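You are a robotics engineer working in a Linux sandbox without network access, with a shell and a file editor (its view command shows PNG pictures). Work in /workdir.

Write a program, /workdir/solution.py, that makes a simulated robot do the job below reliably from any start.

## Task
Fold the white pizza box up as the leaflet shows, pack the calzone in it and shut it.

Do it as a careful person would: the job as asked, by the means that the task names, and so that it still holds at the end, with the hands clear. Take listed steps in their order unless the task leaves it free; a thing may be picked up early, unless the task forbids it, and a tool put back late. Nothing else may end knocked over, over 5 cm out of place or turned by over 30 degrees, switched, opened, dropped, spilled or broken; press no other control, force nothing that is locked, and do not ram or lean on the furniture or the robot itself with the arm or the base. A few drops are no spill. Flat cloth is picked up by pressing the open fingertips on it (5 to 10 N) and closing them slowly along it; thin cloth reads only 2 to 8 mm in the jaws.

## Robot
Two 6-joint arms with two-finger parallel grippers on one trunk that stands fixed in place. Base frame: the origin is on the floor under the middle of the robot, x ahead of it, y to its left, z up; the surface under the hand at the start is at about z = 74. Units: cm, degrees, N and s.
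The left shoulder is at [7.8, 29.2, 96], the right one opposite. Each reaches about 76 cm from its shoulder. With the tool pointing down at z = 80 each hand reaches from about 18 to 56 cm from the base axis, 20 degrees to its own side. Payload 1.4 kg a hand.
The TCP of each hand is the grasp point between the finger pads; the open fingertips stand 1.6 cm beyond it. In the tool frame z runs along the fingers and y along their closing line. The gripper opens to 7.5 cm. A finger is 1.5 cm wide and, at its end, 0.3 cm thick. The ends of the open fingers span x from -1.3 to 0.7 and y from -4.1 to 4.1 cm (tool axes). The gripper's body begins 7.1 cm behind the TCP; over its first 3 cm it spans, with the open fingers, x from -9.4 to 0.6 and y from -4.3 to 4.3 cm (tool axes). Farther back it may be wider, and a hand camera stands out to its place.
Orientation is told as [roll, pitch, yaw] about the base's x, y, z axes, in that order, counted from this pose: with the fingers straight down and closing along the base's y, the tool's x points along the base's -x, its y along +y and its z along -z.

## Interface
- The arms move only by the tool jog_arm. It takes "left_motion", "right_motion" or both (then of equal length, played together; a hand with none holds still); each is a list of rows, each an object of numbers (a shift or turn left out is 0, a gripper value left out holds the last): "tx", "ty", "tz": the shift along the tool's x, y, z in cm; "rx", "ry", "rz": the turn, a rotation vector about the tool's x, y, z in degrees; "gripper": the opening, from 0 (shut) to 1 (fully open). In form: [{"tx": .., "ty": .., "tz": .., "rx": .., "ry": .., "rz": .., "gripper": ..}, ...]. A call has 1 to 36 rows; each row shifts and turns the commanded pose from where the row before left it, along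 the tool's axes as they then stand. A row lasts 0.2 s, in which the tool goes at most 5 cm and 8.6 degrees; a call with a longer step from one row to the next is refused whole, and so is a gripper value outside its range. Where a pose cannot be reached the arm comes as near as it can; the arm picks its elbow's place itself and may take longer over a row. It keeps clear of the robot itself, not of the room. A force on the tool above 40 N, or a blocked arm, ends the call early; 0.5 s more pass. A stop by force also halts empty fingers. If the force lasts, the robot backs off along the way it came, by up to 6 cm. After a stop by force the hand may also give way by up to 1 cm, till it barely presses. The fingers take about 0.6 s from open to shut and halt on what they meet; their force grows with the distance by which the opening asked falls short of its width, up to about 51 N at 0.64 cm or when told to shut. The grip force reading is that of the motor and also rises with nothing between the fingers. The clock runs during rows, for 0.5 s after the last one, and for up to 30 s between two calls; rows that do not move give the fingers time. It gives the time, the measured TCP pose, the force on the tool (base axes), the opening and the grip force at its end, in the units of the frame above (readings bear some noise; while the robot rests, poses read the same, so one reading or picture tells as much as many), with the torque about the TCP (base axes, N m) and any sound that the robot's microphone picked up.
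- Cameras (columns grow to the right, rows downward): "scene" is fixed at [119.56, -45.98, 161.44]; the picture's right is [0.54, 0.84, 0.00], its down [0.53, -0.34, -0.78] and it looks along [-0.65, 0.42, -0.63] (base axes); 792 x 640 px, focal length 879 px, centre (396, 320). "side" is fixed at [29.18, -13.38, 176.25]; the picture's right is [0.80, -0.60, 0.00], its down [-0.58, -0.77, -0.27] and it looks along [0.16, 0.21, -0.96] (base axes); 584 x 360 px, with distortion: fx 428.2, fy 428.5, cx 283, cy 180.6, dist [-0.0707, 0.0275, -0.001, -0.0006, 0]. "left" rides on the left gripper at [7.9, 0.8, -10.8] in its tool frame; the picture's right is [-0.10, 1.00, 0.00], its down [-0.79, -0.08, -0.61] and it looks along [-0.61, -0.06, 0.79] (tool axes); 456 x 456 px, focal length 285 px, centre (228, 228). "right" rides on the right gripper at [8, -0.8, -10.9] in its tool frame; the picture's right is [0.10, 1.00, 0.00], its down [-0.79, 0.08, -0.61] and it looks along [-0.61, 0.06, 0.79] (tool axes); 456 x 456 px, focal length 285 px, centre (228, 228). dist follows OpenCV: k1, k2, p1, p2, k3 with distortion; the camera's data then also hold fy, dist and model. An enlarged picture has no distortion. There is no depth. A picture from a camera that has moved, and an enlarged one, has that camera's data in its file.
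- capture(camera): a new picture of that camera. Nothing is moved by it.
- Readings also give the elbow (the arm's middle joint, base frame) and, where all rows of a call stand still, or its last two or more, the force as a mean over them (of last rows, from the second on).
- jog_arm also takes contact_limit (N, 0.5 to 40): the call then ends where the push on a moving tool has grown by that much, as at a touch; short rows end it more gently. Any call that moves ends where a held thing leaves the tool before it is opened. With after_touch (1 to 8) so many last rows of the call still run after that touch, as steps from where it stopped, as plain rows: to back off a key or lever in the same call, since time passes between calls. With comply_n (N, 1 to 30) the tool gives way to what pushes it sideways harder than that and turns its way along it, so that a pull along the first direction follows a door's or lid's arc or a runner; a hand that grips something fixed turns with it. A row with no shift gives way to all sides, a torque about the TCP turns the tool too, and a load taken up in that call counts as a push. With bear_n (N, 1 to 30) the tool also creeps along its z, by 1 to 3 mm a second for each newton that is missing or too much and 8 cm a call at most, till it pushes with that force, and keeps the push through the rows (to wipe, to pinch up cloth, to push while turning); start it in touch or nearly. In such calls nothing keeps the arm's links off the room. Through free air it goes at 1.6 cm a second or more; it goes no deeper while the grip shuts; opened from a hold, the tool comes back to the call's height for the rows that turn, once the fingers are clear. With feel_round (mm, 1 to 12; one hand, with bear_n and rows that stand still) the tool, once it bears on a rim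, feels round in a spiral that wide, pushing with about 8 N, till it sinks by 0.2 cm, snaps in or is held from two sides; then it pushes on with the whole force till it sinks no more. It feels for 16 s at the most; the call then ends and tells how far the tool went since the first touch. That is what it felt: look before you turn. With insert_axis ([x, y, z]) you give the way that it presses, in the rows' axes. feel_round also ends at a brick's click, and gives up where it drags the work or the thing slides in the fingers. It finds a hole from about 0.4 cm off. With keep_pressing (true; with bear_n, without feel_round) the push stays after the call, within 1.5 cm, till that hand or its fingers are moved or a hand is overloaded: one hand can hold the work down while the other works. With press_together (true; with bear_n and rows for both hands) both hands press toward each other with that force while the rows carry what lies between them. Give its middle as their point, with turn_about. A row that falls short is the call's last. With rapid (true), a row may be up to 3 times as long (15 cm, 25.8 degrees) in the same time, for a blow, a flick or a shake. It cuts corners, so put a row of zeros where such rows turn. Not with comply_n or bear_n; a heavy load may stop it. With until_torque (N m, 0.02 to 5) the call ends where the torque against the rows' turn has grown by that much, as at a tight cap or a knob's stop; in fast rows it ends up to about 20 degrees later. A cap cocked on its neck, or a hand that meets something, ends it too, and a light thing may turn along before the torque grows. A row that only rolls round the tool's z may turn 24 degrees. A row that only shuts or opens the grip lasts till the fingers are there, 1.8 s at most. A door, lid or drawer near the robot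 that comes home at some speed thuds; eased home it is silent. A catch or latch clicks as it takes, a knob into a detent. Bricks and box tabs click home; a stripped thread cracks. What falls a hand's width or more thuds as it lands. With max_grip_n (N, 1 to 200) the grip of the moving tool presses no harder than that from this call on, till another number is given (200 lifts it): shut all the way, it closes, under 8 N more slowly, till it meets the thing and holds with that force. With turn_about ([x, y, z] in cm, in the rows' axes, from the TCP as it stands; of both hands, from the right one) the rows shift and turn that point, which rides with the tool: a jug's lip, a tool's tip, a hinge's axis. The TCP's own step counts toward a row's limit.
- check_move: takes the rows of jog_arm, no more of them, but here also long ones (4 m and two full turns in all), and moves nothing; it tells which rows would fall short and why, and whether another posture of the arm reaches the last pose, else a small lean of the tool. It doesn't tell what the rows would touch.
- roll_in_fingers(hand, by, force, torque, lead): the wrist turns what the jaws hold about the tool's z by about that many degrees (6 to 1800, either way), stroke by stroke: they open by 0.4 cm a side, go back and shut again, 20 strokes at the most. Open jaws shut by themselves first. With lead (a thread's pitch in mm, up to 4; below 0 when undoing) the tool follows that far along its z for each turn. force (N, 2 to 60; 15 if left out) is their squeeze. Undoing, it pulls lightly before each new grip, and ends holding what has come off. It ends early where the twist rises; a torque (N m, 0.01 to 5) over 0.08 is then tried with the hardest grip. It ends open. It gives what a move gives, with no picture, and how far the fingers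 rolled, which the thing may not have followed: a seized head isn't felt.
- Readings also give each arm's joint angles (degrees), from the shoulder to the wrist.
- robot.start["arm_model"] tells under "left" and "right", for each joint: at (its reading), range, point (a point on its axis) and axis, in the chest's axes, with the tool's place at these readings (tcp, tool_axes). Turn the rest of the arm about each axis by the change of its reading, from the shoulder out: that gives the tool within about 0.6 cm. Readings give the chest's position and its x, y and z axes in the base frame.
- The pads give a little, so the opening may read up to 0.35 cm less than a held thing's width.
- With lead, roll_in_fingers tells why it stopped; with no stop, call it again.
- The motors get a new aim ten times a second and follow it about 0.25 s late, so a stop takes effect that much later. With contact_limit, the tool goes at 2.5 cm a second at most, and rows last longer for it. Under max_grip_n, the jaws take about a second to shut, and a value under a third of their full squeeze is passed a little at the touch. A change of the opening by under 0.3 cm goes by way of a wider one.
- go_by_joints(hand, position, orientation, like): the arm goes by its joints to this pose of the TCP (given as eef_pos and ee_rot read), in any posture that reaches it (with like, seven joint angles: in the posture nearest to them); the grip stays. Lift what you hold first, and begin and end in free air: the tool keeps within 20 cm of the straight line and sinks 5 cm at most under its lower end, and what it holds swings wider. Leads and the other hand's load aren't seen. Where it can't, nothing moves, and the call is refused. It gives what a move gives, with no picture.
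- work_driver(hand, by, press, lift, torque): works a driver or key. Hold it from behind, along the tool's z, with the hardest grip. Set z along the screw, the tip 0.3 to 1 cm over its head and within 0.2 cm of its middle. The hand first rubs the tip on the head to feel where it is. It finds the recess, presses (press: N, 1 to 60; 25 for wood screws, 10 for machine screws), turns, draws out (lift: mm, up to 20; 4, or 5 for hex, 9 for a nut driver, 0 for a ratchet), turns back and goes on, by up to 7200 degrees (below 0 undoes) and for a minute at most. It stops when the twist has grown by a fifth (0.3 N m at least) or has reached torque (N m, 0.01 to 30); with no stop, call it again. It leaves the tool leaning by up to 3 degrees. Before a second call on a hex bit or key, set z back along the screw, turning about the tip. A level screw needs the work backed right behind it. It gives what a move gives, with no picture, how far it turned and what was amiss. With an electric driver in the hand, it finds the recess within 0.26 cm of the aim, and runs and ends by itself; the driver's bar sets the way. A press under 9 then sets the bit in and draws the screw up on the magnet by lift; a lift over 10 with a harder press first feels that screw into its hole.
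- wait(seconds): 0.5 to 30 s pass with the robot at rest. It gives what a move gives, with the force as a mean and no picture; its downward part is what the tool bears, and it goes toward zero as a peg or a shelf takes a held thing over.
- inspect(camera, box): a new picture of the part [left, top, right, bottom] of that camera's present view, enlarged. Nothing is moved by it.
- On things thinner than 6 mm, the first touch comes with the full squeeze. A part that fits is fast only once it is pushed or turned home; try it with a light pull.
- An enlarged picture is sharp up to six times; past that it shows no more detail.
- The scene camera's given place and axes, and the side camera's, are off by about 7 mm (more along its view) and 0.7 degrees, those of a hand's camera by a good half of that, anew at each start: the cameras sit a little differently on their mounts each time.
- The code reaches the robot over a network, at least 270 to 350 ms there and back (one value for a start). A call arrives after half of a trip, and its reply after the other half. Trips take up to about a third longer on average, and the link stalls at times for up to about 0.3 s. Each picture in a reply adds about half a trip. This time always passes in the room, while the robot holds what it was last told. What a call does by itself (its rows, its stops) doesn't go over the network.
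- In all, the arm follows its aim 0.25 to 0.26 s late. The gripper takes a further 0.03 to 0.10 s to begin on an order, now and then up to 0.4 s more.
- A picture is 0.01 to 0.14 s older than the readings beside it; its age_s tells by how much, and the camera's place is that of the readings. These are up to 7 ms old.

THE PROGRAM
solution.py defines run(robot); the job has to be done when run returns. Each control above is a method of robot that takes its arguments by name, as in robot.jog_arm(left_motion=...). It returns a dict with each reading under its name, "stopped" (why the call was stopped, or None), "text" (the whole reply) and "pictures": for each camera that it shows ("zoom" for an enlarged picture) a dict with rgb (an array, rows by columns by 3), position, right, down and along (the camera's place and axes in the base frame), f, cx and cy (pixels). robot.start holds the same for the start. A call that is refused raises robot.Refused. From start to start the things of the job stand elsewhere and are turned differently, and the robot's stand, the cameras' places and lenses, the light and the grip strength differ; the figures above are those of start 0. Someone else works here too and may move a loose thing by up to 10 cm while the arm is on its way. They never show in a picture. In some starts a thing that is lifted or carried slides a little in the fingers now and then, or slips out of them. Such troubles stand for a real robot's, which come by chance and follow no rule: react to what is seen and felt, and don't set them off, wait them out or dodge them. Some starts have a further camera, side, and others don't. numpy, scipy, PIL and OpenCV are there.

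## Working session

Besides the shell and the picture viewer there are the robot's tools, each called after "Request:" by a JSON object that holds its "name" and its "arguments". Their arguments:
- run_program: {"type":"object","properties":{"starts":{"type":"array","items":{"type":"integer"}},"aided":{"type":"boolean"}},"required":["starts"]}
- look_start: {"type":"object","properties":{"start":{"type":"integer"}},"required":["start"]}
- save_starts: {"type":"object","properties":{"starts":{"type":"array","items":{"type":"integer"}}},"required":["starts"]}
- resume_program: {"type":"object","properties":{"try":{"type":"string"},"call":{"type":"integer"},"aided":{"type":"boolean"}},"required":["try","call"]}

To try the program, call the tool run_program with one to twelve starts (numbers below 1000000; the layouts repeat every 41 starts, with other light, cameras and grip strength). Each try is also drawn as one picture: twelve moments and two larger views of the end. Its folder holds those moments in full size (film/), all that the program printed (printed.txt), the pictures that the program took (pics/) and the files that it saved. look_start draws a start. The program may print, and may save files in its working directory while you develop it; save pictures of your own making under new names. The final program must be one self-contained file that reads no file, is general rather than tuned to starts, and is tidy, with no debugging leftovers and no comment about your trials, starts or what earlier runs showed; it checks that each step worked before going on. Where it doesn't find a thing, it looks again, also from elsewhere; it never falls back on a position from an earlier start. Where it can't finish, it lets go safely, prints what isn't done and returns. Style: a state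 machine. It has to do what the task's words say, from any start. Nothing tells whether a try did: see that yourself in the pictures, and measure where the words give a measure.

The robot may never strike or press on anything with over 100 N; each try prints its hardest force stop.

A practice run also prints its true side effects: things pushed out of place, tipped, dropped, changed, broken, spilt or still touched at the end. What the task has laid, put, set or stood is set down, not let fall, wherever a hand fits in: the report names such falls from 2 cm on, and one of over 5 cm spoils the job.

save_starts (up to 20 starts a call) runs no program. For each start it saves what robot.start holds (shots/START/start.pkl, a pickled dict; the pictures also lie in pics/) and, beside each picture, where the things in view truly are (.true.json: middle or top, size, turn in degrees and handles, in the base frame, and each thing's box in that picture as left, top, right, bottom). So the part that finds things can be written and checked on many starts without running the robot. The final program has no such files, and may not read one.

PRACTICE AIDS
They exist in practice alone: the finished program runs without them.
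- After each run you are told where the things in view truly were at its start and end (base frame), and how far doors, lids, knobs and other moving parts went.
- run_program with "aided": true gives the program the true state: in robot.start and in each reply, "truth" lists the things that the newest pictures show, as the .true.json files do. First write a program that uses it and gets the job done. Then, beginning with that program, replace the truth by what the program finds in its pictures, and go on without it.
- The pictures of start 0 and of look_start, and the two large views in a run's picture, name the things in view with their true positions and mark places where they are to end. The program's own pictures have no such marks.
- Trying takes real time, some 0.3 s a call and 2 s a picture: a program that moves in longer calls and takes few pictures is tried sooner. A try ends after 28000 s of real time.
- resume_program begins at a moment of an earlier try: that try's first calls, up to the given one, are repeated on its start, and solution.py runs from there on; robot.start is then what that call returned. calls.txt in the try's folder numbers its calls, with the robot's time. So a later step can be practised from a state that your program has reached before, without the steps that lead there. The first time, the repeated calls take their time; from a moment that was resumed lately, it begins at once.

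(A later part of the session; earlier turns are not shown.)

```bash
cd /workdir; cat src/i_eyes.py; sed -n 1,120p src/h_see.py
```

```text
# ---------------------------------------------------------------- fitting the box and the cameras to the pictures

# How far off things may be: a camera's mount (degrees and cm), an arm's joints and their sag, and a single picture.
FIXED_DOUBT = np.repeat([0.7, 0.9], 3)
HAND_DOUBT = np.r_[np.repeat([0.4, 0.4], 3), 1.5, 3, 3, 3, 2, 2, 0.01, 0.3, 0.4, 0.8, 1.0, 0.8]
HAND_SLACK, FIXED_SLACK = np.repeat([0.3, 0.1], 3), np.repeat([0.1, 0.07], 3)
# What of a hand covers its own camera's picture, and which of an arm's balls make up one solid part.
PALM_ROW = 0.7
FINGER_CORNERS = np.array([(0.9, -0.25, 0.3), (0.9, 0.6, 0.3), (0.9, 2.5, -7.0), (0.9, 2.5, -9), (-0.9, -0.25, 0.3),
                           (-7, -0.25, -7.5)])
ARM_PARTS = [np.r_[:5], np.r_[5:10], np.r_[10:15], np.r_[14:16, 19:22], np.r_[16:19], np.r_[21:27], np.r_[27:32]]
# A fit of the box: the panels that the pictures leave in doubt, and the share of its edges that they show.
Fit = namedtuple('Fit', 'box unsure share')


def spins(axes, points):
    """Twists for a turn of one degree about each of these lines."""
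    return np.radians(np.concatenate([axes, np.cross(points, axes)], -1))


def freedoms(axes, point):
    """Twists for turns about three axes through a point, and for shifts along them."""
    return np.r_[spins(axes.T, point), np.c_[np.zeros((3, 3)), axes.T]]


def numbers_of(box):
    return np.r_[box.middle[:2], box.yaw, [box.angles[name] for name in NAMES[1:]]]


def box_from(numbers):
    return Box(numbers[:2], numbers[2], dict(zip(NAMES[1:], numbers[3:].tolist())))


class Eyes:
    """The cameras, and what has been learnt about their errors and those of the arms that carry them."""

    def __init__(self, hands):
        self.hands, self.arms, start = hands, hands.arms, hands.robot.start
        self.fixed = {name: View(name, picture) for name, picture in start['pictures'].items() if name not in HANDS}
        self.errors = {**{name: np.zeros(6) for name in self.fixed}, **{hand: np.zeros(18) for hand in HANDS}}
        self.mounts = {}
        for hand, arm in self.arms.items():
            position, axes = View(hand, start['pictures'][hand]).given
            tip, tool_axes = arm.pose(arm.angles(start[f'{hand}_joint angles']))
            self.mounts[hand] = (position - tip) @ tool_axes, tool_axes.T @ axes

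    def mounted(self, hand, tip, axes):
        """The place and the axes of a hand's camera."""
        (offset, mount), errors = self.mounts[hand], self.errors[hand]
        return tip + apply(axes, offset + errors[3:6]), axes @ from_vector(errors[:3]) @ mount

    def place(self, view):
        errors = self.errors[view.camera]
        if view.camera in HANDS:
            arm = self.arms[view.camera]
            points, lines, tip, axes = arm.chain(view.read + arm.error(view.read))
            position, turned = self.mounted(view.camera, tip, axes)
            joints = spins(lines, points)
            view.twists = np.r_[freedoms(axes, position), joints, joints * arm.load(view.read)[:, None]]
            view.pivot = points[4]
        else:
            position, turned = view.given[0] + errors[3:], from_vector(errors[:3]) @ view.given[1]
            view.twists = freedoms(np.eye(3), position)
            view.pivot = position + turned[:, 2] * (TABLE - position[2]) / turned[2, 2]
        spin = from_vector(view.slack[:3])
        view.position, view.axes = view.pivot + spin @ (position - view.pivot) + view.slack[3:], spin @ turned

    def take(self, camera, blocks=(), points=None):
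        """A new picture; of a fixed camera, the part round these points."""
        robot, hands = self.hands.robot, self.hands
        if camera in HANDS:
            picture = hands.note(robot.capture(camera=camera))['pictures'][camera]
        else:
            whole = self.fixed[camera]
            size = np.array(whole.rgb.shape[1::-1])
            pixels = np.array([(0, 0), size]) if points is None else whole.project(points).clip(0, size)
            half = size * np.clip((np.ptp(pixels, axis=0) / size).max() / 2 + 0.02, 0.1, 0.5)
            middle = np.clip((pixels.min(0) + pixels.max(0)) / 2, half, size - half)
            part = np.r_[middle - half, middle + half].round().astype(int).tolist()
            picture = hands.note(robot.inspect(camera=camera, box=part))['pictures']['zoom']
        return self.view_of(camera, picture, blocks)

    def view_of(self, camera, picture, blocks):
        """A picture that has just been taken, without the parts that the robot and these blocks cover."""
        view = View(camera, picture, self.hands.read(camera) if camera in HANDS else None)
        self.place(view)
        for hand, arm in self.arms.items():
            q, gap = self.hands.joints(hand), self.hands.opening(hand)
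            if hand == camera:
                tip, axes = arm.pose(q)
                view.hidden[int(len(view.hidden) * PALM_ROW):] = 1
                for side in (1, -1):
                    view.hide(tip + ((FINGER_CORNERS + Y * gap / 2) * [1, side, 1]) @ axes.T)
            else:
                balls = arm.balls(q, gap)
                for part in ARM_PARTS:
                    view.hide_balls(balls[part], RADII[part])
        view.hide_blocks([BEAM, MAST, *blocks])
        return view

    def solve(self, views, box, expected, doubt, scale, learn=False):
        """The box that best fits the views' matches and what is expected, and how far off it may still be."""
        cameras = list(self.errors) if learn else []
        doubts = [doubt] + [HAND_DOUBT if name in HANDS else FIXED_DOUBT for name in cameras]
        doubts += [HAND_SLACK if view.camera in HANDS else FIXED_SLACK for view in views]
        ends = np.cumsum([len(part) for part in doubts])
        columns = [slice(end - len(part), end) for end, part in zip(ends, doubts)]
        doubts = np.concatenate(doubts)
        for width_now in scale * np.array([4, 2, 1, 1]):
            now = np.concatenate([numbers_of(box) - numbers_of(expected)] + [self.errors[name] for name in cameras]
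                                 + [view.slack for view in views])
            normal, pull = np.diag(doubts ** -2.0), -now / doubts ** 2
            axes, shifts = frames_of(box)
            creases = [box.crease(name) for name in NAMES[1:]]
            twists = np.r_[freedoms(np.eye(3), box.middle)[[3, 4, 2]],
                           [spins(np.cross(out, fold), hinge) for hinge, out, fold in creases]]
            for view, own in zip(views, columns[1 + len(cameras):]):
                panels, flat, planes, weights = view.matches
                points, planes = shifts[panels] + apply(axes[panels], flat), planes @ view.axes.T
                misses, lines = dot(planes, points - view.position), np.c_[np.cross(points, planes), planes]
                slopes = np.zeros((len(misses), len(doubts)))
                slopes[:, columns[0]] = lines @ twists.T * np.c_[np.ones((len(misses), 3)), CARRIES[panels]]
                slopes[:, own] = -lines @ freedoms(np.eye(3), view.pivot).T
                if learn:
                    slopes[:, columns[1 + cameras.index(view.camera)]] = -lines @ view.twists.T
                noise = 0.1 + 1.2 * np.linalg.norm(points - view.position, axis=-1) / view.f
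                weights = weights / noise ** 2 / (1 + (misses / width_now) ** 2) ** 2
                normal += slopes.T @ (slopes * weights[:, None])
                pull -= slopes.T @ (weights * misses)
            now = now + np.linalg.solve(normal, pull)
            box = box_from(numbers_of(expected) + now[columns[0]])
            for name, part in zip(cameras, columns[1:]):
                self.errors[name] = now[part]
            for hand, arm in self.arms.items():
                arm.offsets, arm.sag = self.errors[hand][6:12], self.errors[hand][12:]
            for view, own in zip(views, columns[1 + len(cameras):]):
                view.slack = now[own]
                self.place(view)
        return box, np.sqrt(np.diag(np.linalg.inv(normal)))[columns[0]]

    def agreement(self, views, box, names=NAMES):
        """For each panel, how many edge points should show, and how many do."""
        due, shown = np.zeros((2, len(NAMES)))
        for view in views:
            edges = edges_of(box, view.position, names)
            support = view.support(edges, 0.15)
            weights = edges.weights * np.isfinite(support)
            due += np.bincount(edges.panels, weights, len(NAMES))
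            shown += np.bincount(edges.panels, weights * np.nan_to_num(support), len(NAMES))
        return due, shown

    def refine(self, views, box, expected, doubt, reaches, names=NAMES, learn=False):
        for reach in reaches:
            for view in views:
                view.match(box, reach, names)
            box, left = self.solve(views, box, expected, doubt, reach / 2, learn)
        return box, left

    @staticmethod
    def scan(views, box, name, names, expected, spread):
        """The box with one crease at the angle at which the pictures best show these panels."""
        angles, scores = np.arange(-4, 137, 3.5), []
        for angle in angles:
            trial, score = box.folded({name: angle}), -np.log1p(((angle - expected) / spread) ** 2) * 2
            for view in views:
                edges = edges_of(trial, view.position, names)
                score += np.nansum(edges.weights * (view.support(edges, 0.2) - 0.4))
            scores.append(score)
        return box.folded({name: angles[np.argmax(scores)]})

    def locate(self, views, expected, loose=(), start=None, shift=0.6):
        """Fit the box, which may have shifted a little, and whose loose creases may be far from what is expected."""
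        firm = [name for name in NAMES if not any(name in carried_by(other) for other in loose)]
        doubt = np.r_[shift, shift, 3 * shift, [0.7] * (len(NAMES) - 1)]
        self.relax(views)
        box, _ = self.refine(views, start or expected, start or expected, doubt, (2 * shift, shift, 0.3), firm)
        placed, todo, scanned = Box(box.middle, box.yaw, expected.angles), list(loose), set()
        doubt[3:] = [1.0 if abs(expected.angles[name]) < 3 else 2.5 for name in NAMES[1:]]
        for _ in range(2):
            for name in todo:
                names = [other for other in carried_by(name) if not any(
                    other in carried_by(later) for later in todo if later in carried_by(name)[1:])]
                box = self.scan(views, box, name, names, expected.angles[name], 20)
                doubt[NAMES.index(name) + 2] = 25
            scanned.update(todo)
            box, left = self.refine(views, box, placed, doubt, (0.4, 0.25))
            due, shown = self.agreement(views, box)
            share = shown.sum() / (due.sum() + 5)
            todo = [name for name, d, s in zip(NAMES, due, shown) if d > 12 and s < 0.3 * d
                    and name not in (*scanned, 'base', 'wall top')]
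            if not todo or share < 0.4:
                break
        unsure = [name for k, name in enumerate(NAMES) if name in scanned
                  and (left[k + 2] > 2 or shown[k] < max(6, 0.45 * due[k]))]
        if share < 0.5 or shown.sum() < 20 or left[:2].max() > 0.25:
            unsure = ['base']
        return Fit(box, unsure, share)

    def search(self, views, expected, loose):
        """Fit the box, which may be a good way from where it is expected."""
        fits = []
        for view in views:
            edges = edges_of(expected, view.position)
            shape = Shape((edges.points - expected.middle)[::3] @ expected.axes, edges.across[::3] @ expected.axes)
            place, score = hunt([view], [view.channel(WHITE, 1.5)], shape, numbers_of(expected)[:3], (14, 14, 35), 1)
            if score > 0.03:
                fits.append(self.locate(views, expected, loose, Box(place, place[2], expected.angles)))
        best = max(fits, key=lambda fit: fit.share, default=Fit(expected, ['base'], 0))
        return self.locate(views, expected, loose, best.box)

    def align(self, views, new, box):
        """Learn the errors of the cameras and the arms from pictures of the flat blank, some of which are new."""
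        doubt = np.r_[5, 5, 10, [0.4] * (len(NAMES) - 1)]
        for view in new:
            place, _ = hunt([view], [view.channel(WHITE, 1.5)], shape_of(box), numbers_of(box)[:3], (4, 4, 8))
            view.match(Box(place, place[2]), 1.0)
        flat = Box(box.middle, box.yaw)
        for reach in (1.2, 0.7, 0.4, 0.2):
            box, _ = self.solve(views, box, flat, doubt, reach / 2, True)
            for view in views if reach < 0.3 else new:
                view.match(box, reach)
        return self.solve(views, box, flat, doubt, 0.1, True)[0]

    def shows(self, view, box):
        due, shown = self.agreement([view], box)
        return shown.sum() > 0.6 * due.sum() + 10

    def find_blank(self, views):
        """Find the flat blank anywhere, either way round, and learn first errors of the cameras from it."""
        place, _ = hunt(views, [view.channel(WHITE, 1.5) for view in views], shape_of(Box((0, 0), 0)),
                        np.array([42, 10, 0]), (30, 36, 180), 1.8)
        box = Box(place, place[2])
        for box in (box, Box(box.at(0, 16), box.yaw + 180)):
            self.errors = {name: errors * 0 for name, errors in self.errors.items()}
            self.relax(views)
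            box = self.align(views, views, box)
            due, shown = self.agreement(views, box)
            if shown.sum() > 0.65 * due.sum() + 40:
                return box
        return None

    def relax(self, views):
        """Put the views' cameras where the errors that have been learnt say."""
        for hand, arm in self.arms.items():
            arm.offsets, arm.sag = self.errors[hand][6:12], self.errors[hand][12:]
        for view in views:
            view.slack = np.zeros(6)
            self.place(view)


def find_leaflet(views):
    place, score = hunt(views, [view.channel(WHITE, 1.5) for view in views], LEAFLET_SHAPE, np.array([55, 20, -90]), (36, 60, 90))
    return place if score > 0.15 else None


def find_board(views, near=(58, -5), span=30):
    place, score = hunt(views, [view.channel(DARK, 1.5) for view in views], BOARD_SHAPE, np.r_[near[:2], 0], (span, span, 90))
    return place if score > 0.2 else None


def find_calzone(views, near, span):
    place, score = hunt(views, [view.channel(ORANGE, 1.0) for view in views], CALZONE_SHAPE, np.r_[near[:2], 0], (span, span, 90), 0.2)
    return place if score > 0.3 else None


def find_edge(views, box, facing):
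    """The table's near edge, which runs roughly across this bearing: the way in from it, and its distance from the base."""
    ring = shape_of(box)
    ring = box.middle + (ring.points + ring.outs * 2.5) @ box.axes.T
    whites = [view.channel(WHITE, 1.5) for view in views]
    samples = [view.sample(white, view.project(ring)) for view, white in zip(views, whites)]
    kept = [(view, -1.5 * np.abs(white - np.nanpercentile(wood, 35)))
            for view, white, wood in zip(views, whites, samples) if np.isfinite(wood).sum() > 10]
    place, score = hunt(*zip(*kept), EDGE_SHAPE, np.r_[(box.middle - level(facing) * 20)[:2], facing], (10, 10, 24))
    return (level(place[2]), level(place[2])[:2] @ place[:2]) if score > 0.1 else None


# ---------------------------------------------------------------- pictures

NAMES = list(PANELS)
PARENTS = np.array([NAMES.index(panel.parent or 'base') for panel in PANELS.values()])
OUTS = np.array([panel.out for panel in PANELS.values()])
CARRIES = np.array([[other in carried_by(name) for name in NAMES[1:]] for other in NAMES])
CORNERS = np.array(list(itertools.product((-1, 1), repeat=3)))
RING = level(np.arange(0, 360, 45))
# Points on a thing's outline and the directions that lead out of it there, in its own frame.
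Shape = namedtuple('Shape', 'points outs')
# Edges of the box as a camera has them: panel, place, direction along and across, and how much each counts.
Edges = namedtuple('Edges', 'panels points along across weights')


def dot(a, b):
    return (a * b).sum(-1)


def rim_of(corners, spacing):
    """Points round a flat outline."""
    corners = np.asarray(corners, float)
    points, outs = [], []
    normal = unit(np.cross(corners, np.roll(corners, -1, 0)).sum(0))
    for a, b in zip(corners, np.roll(corners, -1, 0)):
        count = int(np.linalg.norm(b - a) / spacing)
        points += [a + (b - a) * (k + 0.5) / count for k in range(count)]
        outs += [unit(np.cross(b - a, normal))] * count
    return Shape(np.array(points), np.array(outs))


def fences():
    """For each panel, lines (a, b, c) with a u + b v + c < 0 all over it."""
    lines = np.tile([0, 0, -1.0], (len(PANELS), 8, 1))
    for fence, panel in zip(lines, PANELS.values()):
        hull = cv2.convexHull(np.float32(panel.outline[:, :2]))[:, 0]
        outs = unit(np.roll(hull, -1, 0) - hull)[:, ::-1] * [1, -1]
        fence[:len(hull)] = np.c_[outs, -dot(outs, hull)]
    return lines


FENCES = fences()


def within(points):
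    """Whether points[panel, k] of the flat blank lie on that panel."""
    return (points[..., :2] @ inverse(FENCES[..., :2]) + FENCES[:, None, :, 2]).max(-1) < 0


def blank_edges():
    """Points along the cut edges and the creases: their panels, places and ways out, and which lie on a crease."""
    parts = []
    for k, panel in enumerate(PANELS.values()):
        points, outs = rim_of(panel.outline, 0.7)
        beyond = within(np.tile(points + outs * 0.3, (len(PANELS), 1, 1)))
        kept = ~beyond[PARENTS == k].any(0)
        parts.append((np.full(kept.sum(), k), points[kept], outs[kept], beyond[PARENTS[k]][kept]))
    return [np.concatenate(part) for part in zip(*parts)]


EDGE_PANELS, EDGE_POINTS, EDGE_OUTS, ON_CREASE = blank_edges()


def frames_of(box):
    return [np.array(part) for part in zip(*map(box.frame, NAMES))]


def edges_of(box, eye, names=NAMES):
    """The edges of some panels at which the picture from this place should turn from white to something darker."""
    axes, shifts = frames_of(box)
    chosen = np.isin(EDGE_PANELS, [NAMES.index(name) for name in names])
    k, crease = EDGE_PANELS[chosen], ON_CREASE[chosen]
    points, out, normal = shifts[k] + apply(axes[k], EDGE_POINTS[chosen]), apply(axes[k], EDGE_OUTS[chosen]), axes[k, :, 2]
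    sight, along = unit(eye - points), np.cross(normal, out)
    across = np.cross(along, sight)
    weights = np.linalg.norm(across, axis=-1)
    across = unit(across) * np.sign(dot(across, out))[:, None]
    face = normal * np.sign(dot(normal, sight))[:, None]
    points = points + np.where(crease[:, None], across, face) * CARD / 2
    local_eye, local = ((place - shifts[:, None]) @ axes for place in (eye, points + across * 0.25))
    share = local_eye[..., 2] / (local_eye[..., 2] - local[..., 2] + 1e-9)
    hit = within(local_eye + (local - local_eye) * share[..., None]) & (share > 0)
    ahead = (1 - share) * np.linalg.norm(eye - points, axis=-1) > 0.5
    hit[k, np.arange(len(k))] = False
    hidden, on_card = (hit & ahead).any(0), (hit & ~ahead).any(0)
    ridge = dot(apply(axes[PARENTS[k]], OUTS[k]), across) > 0.15
    strip = ~crease & (dot(out, sight) > 0.25)
    near = ~hidden & np.where(crease, ridge & ~on_card, strip | ~on_card) & (strip | (dot(face, sight) > 0.15))
    far = ~hidden & strip & on_card & (dot(out, sight) > 0.6)
    return Edges(*(np.concatenate([a[near], b[far]]) for a, b in (
        (k, k), (points, points - face * CARD), (along, along), (across, -across), (weights, weights))))


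class View:
    """A picture, and where its camera stood."""

    def __init__(self, camera, picture, read=None):
        self.camera, self.read, self.rgb = camera, read, picture['rgb']
        self.f, self.centre = picture['f'], np.array([picture['cx'], picture['cy']]) - 0.5
        self.given = np.array(picture['position'], float), np.array([picture[k] for k in ('right', 'down', 'along')]).T
        self.position, self.axes = self.given
        self.hidden = np.zeros(self.rgb.shape[:2], np.uint8)
        self.slack, self.matches, self.pivot, self.twists = np.zeros(6), None, None, None

    def project(self, points):
        local = (points - self.position) @ self.axes
        return local[..., :2] / np.maximum(local[..., 2:], 0.01) * self.f + self.centre

    def hide(self, points):
        """Leave out the part of the picture that these points span."""
        points = points[(points - self.position) @ self.axes[:, 2] > 1.5]
        if len(points) > 2:
            cv2.fillConvexPoly(self.hidden, cv2.convexHull(np.int32(self.project(points).clip(-9999, 9999))), 1)

    def hide_balls(self, middles, radii):
        sights = unit(middles - self.position)
        rings = RING @ inverse(tool(sights, self.axes[:, 1]))
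        self.hide((middles[:, None] + rings * radii[:, None, None] * 1.1).reshape(-1, 3))
```

```bash
cd /workdir; cat off.py; cat mock.py; sed -n 120,240p src/h_see.py
```

```text
import pickle, time
from core import *
import core, tools
np.set_printoptions(suppress=True,precision=2,linewidth=200)
def start(n): return pickle.load(open(f'/workdir/shots/{n}/start.pkl','rb'))
def undist(p):
    if p.get('dist') is None: return p
    K=np.array([[p['f'],0,p['cx']-.5],[0,p['fy'],p['cy']-.5],[0,0,1]]); K2=K.copy(); K2[1,1]=p['f']
    return {**p,'rgb':cv2.undistort(p['rgb'],K,np.array(p['dist']),None,K2),'dist':None}
def eyes_at(st):
    class R: start=st
    return Eyes(Hands(R))
def draw(view,box=None,shapes=(),scale=1):
    im=view.rgb[...,::-1].copy(); im[view.hidden>0]=im[view.hidden>0]//2+np.uint8([50,0,0])
    im=cv2.resize(im,None,fx=scale,fy=scale,interpolation=cv2.INTER_CUBIC)
    def pts(P,cols):
        for p,c in zip(((view.project(P)+.5)*scale).clip(-9999,9999),cols): cv2.circle(im,(int(p[0]),int(p[1])),1,c,-1)
    if box is not None:
        e=edges_of(box,view.position); s=view.support(e,0.15)
        pts(e.points,[(255,0,0) if np.isnan(x) else (0,255,0) if x>.4 else (0,0,255) for x in s])
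    for sh,pl in shapes: pts(sh.points@turn(Z,pl[2]).T+[pl[0],pl[1],TABLE],[(255,0,255)]*len(sh.points))
    return im
"""Planning-only run of the whole job on the saved layouts."""
from off import *
import sys, builtins
LAY=pickle.load(open('layouts.pkl','rb'))
class Fake:
    class Refused(Exception): pass
    def __init__(s,n):
        s.start=start(n); s.r={k:v for k,v in s.start.items() if k.endswith(('angles','width'))}; s.arms={h:Arm(s.start,h) for h in HANDS}; s.t=0; s.calls=0; s.hold=False
    def wait(s,seconds): s.t+=seconds; return {**s.r,'text':'','stopped':None}
    def jog_arm(s,**k):
        text=''
        for h,a in s.arms.items():
            rows=k.get(h+'_motion')
            if not rows: continue
            tip,R=a.pose(a.angles(s.r[h+'_joint angles'])); p=tcp(tip,R)
            for r in rows:
                assert np.linalg.norm([r['tx'],r['ty'],r['tz']])<=5 and np.linalg.norm([r['rx'],r['ry'],r['rz']])<=8.6
                p=p+R@[r['tx'],r['ty'],r['tz']]; R=R@from_vector([r['rx'],r['ry'],r['rz']])
            q,room=a.solve(p+TIP*R[:,2],R); full=np.zeros(7); full[JOINTS]=MIDDLE+a.signs*(q-MIDDLE)
            s.r[h+'_joint angles']=full; s.r[h+'_grip_width']=max(rows[-1]['gripper']*JAWS,5*(k.get('max_grip_n')==5)); n=len(rows)
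            if k.get('max_grip_n')==7: text='heard: click, click'
        s.t+=n*.2+.9; s.calls+=1
        return {**s.r,'text':text,'stopped':None}
class Mock(Job):
    def __init__(s,n):
        super().__init__(Fake(n)); lf,bd,ed,bx,cz=LAY[n]; s.log=[]
        s.leaflet=lf; s.board=np.r_[cz[:2],cz[2]]; s.edge=ed; s.box=Box(bx,bx[2]); s.cz=Lie(np.r_[cz[:2],TABLE+BOARD],cz[2]); s.t0=time.process_time()
        s.eyes.take=lambda *a:None
        for h in HANDS: s.travel(h,mirrored(LOOKOUTS[0],h),0)
    def look(s,expected,loose=()):
        s.unpin(); s.box=expected
        if loose: s.log.append(''.join(w[0] for w in loose[0].split())+f':{s.cost:.0f}')
    def choose(s,k):
        r=super().choose(k); s.cost=r[0]; return r
    def aim(s,plan,ways): return nearest_path(ways(s.box),plan.path[1],0)
    def better_place(s,rate):
        t=time.process_time(); r=super().better_place(rate); t=time.process_time()-t
        if r: d=numbers_of(r)[:3]; s.log.append(f"[{d[0]:.0f},{d[1]:.0f},{d[2]:.0f} {t:.0f}s]")
        elif t>2: s.log.append(f'[stay {t:.0f}s]')
        return r
    def carry(s,p): s.log.append('C'+p[0].hand[0]); super().carry(p)
    def slide(s,p): s.log.append('S'); super().slide(p)
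    def locate_calzone(s): return s.cz
    def see_calzone(s,*a):
        c=s.cz; s.cz=Lie(s.box.at(0,0,CARD),0); return c
    def recover(s):
        s.fails=getattr(s,'fails',0)+1
        if s.fails>2: raise KeyboardInterrupt
        return super().recover()
if __name__=='__main__':
  for n in map(int,sys.argv[1:]):
    m=Mock(n); core.print=lambda x:m.log.append('<'+x.replace('Trouble while ','')+'>')
    try: m.run('crease_front')
    except KeyboardInterrupt: pass
    print(n,f'cpu {time.process_time()-m.t0:.0f} sim {m.hands.robot.t:.0f} calls {m.hands.robot.calls}',' '.join(m.log).replace('The box is folded, the calzone is in it and the lid is shut.','DONE'),flush=True)

    def hide_blocks(self, blocks):
        for block in blocks:
            corners = block.middle + (CORNERS * (block.half + 0.5)) @ block.axes.T
            self.hide(np.linspace(corners[:, None], corners, 12).reshape(-1, 3))

    def without(self, outlines, blocks=()):
        """The same view, with more of it left out."""
        view = copy(self)
        view.hidden = self.hidden.copy()
        view.hide_blocks(blocks)
        for outline in outlines:
            view.hide(outline)
        return view

    def channel(self, weights=None, blur=0.7):
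        """The blue in the picture, or a mix of its colours' logarithms; nan where it is hidden."""
        rgb = np.float32(self.rgb)
        image = cv2.GaussianBlur(rgb[..., 2] if weights is None else np.log(rgb + 6) @ np.float32(weights), (0, 0), blur)
        image[self.hidden > 0] = np.nan
        return image

    @cached_property
    def blue(self):
        return self.channel()

    @staticmethod
    def sample(image, pixels):
        flat = np.float32(pixels).reshape(-1, 2).clip(-9, 9999)
        maps = np.resize(flat, (len(flat) // 1024 + 1, 1024, 2))
        values = cv2.remap(image, maps, None, cv2.INTER_LINEAR, borderMode=cv2.BORDER_CONSTANT, borderValue=np.nan)
        return values.ravel()[:len(flat)].reshape(pixels.shape[:-1])

    def drops(self, edges, reach):
        """By what share the picture darkens across edges, pixel by pixel up to reach cm off them, and how far off."""
        pixel = np.linalg.norm(edges.points - self.position, axis=-1) / self.f
        here = self.project(edges.points)
        way = self.project(edges.points + edges.across * pixel[:, None]) - here
        stretch = np.linalg.norm(way, axis=-1) + 1e-9
        count = int(np.clip(reach / np.median(np.r_[pixel / stretch, 1]), 1, 60)) + 1
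        steps = np.arange(-count - 1.5, count + 2)
        blue = self.sample(self.blue, here[:, None] + (way / stretch[:, None])[:, None] * steps[:, None])
        drops = (blue[:, :-3] - blue[:, 3:]) / (np.maximum(blue[:, :-3], blue[:, 1:-2]) + 8)
        return drops, (pixel / stretch)[:, None] * (steps[:-3] + 1.5), blue[:, :-3] - blue[:, 3:]

    def support(self, edges, reach):
        """For each edge point, from 0 to 1, how clearly the picture has it; nan where it can't be seen."""
        drops, offsets, _ = self.drops(edges, reach)
        clear = np.clip((np.nan_to_num(drops) - 0.08) / 0.17, 0, 1) * np.exp(-0.5 * (offsets / (reach + np.abs(offsets).max(1, keepdims=True) * 0.2)) ** 2)
        return np.where(np.isnan(drops[:, drops.shape[1] // 2]), np.nan, clear.max(1, initial=0))

    def match(self, box, reach, names=NAMES):
        """Find the box's edges near where they should be, each as a plane through the camera."""
        edges = edges_of(box, self.position, names)
        drops, offsets, steps = self.drops(edges, reach)
        seen = ~np.isnan(drops[:, drops.shape[1] // 2])
        drops, steps = np.nan_to_num(drops), np.nan_to_num(steps)
        peaks = (steps[:, 1:-1] >= steps[:, :-2]) & (steps[:, 1:-1] >= steps[:, 2:])
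        merit = np.minimum(drops[:, 1:-1], 0.35) * peaks * np.exp(-0.5 * (offsets[:, 1:-1] / reach) ** 2)
        rows, best = np.arange(len(drops)), merit.argmax(1) + 1
        before, at, after = (steps[rows, best + k] for k in (-1, 0, 1))
        offset = offsets[rows, best] + (offsets[:, 1] - offsets[:, 0]) * np.clip(
            0.5 * (before - after) / np.minimum(before - 2 * at + after, -1e-6), -0.5, 0.5)
        found = seen & (merit.max(1) > 0.07) & (drops[rows, best] > 0.14) & (before > 0) & (after > 0)
        planes = unit(np.cross(edges.along, edges.points + edges.across * offset[:, None] - self.position))
        axes, shifts = frames_of(box)
        flat = apply(inverse(axes[edges.panels]), edges.points - shifts[edges.panels])
        self.matches = edges.panels[found], flat[found], planes[found] @ self.axes, edges.weights[found]


WHITE, DARK, ORANGE = (-1, 0, 1), (-0.8, 0, 0), (0.8, 0, -0.6)


def hunt(views, images, shape, middle, spans, finest=0.5):
    """The place (x, y, yaw) near middle at which the images are highest inside a shape and lowest round it."""
    radius = np.linalg.norm(shape.points[:, :2], axis=1).max()
    step = np.array([3.6, 3.6, min(np.degrees(3.6 / radius) * 1.5, 15)])
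    counts = np.ceil(np.divide(spans, step)).astype(int)
    places = middle + np.stack(np.meshgrid(*(np.arange(-n, n + 1) for n in counts)), -1).reshape(-1, 3) * step
    around = np.array(list(itertools.product(*((-1, 0, 1) if span else (0,) for span in spans))))
    while True:
        apart = max(step[0] * 0.8, 0.6)
        scores = np.concatenate([contrast(views, images, shape, places[k:k + 1000], apart)
                                 for k in range(0, len(places), 1000)])
        order = np.argsort(-scores)
        if step[0] <= finest:
            return places[order[0]], scores[order[0]]
        step /= 2
        places = np.unique((places[order[:int(20 * step[0]) + 2], None] + around * step).reshape(-1, 3).round(3), axis=0)


def contrast(views, images, shape, places, apart):
    """From 0 to 1, how well a shape at each of these places stands out in the images that show it."""
    pairs = shape.points + shape.outs * np.array([-apart, apart])[:, None, None]
    points = np.float32(pairs @ inverse(turn(Z, places[:, 2]))[:, None] + (places * [1, 1, 0] + Z * TABLE)[:, None, None])
    total, count = 0, 0
    for view, image in zip(views, images):
        inner, outer = np.moveaxis(view.sample(image, view.project(points)), 1, 0)
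        total = total + np.nan_to_num(np.clip((inner - outer) / 0.35, -1, 1))
        count = count + np.isfinite(inner - outer)
    return (total / (count + 0.3)).mean(-1)


def shape_of(box, names=NAMES):
    """The edges of some panels as they show from far above."""
    box = Box((0, 0), 0, box.angles)
    edges = edges_of(box, Z * 500, names)
    return Shape(edges.points[::4] - Z * TABLE, edges.across[::4])


BOARD_SHAPE = rim_of([(10, -6, 1), (10, 6, 1), (-10, 6, 1), (-10, -6, 1)], 2)
LEAFLET_SHAPE = rim_of([(-21, -9.65, 0), (21, -9.65, 0), (21, 3.85, 26.5), (-21, 3.85, 26.5)], 3)
EDGE_SHAPE = Shape(Y * np.arange(-45, 46, 2.5)[:, None], np.tile(-X, (37, 1)))
CALZONE_SHAPE = rim_of(level(np.arange(0, 360, 20)) * [6.2, 2.75, 0] + Z * 2.4, 0.9)
```

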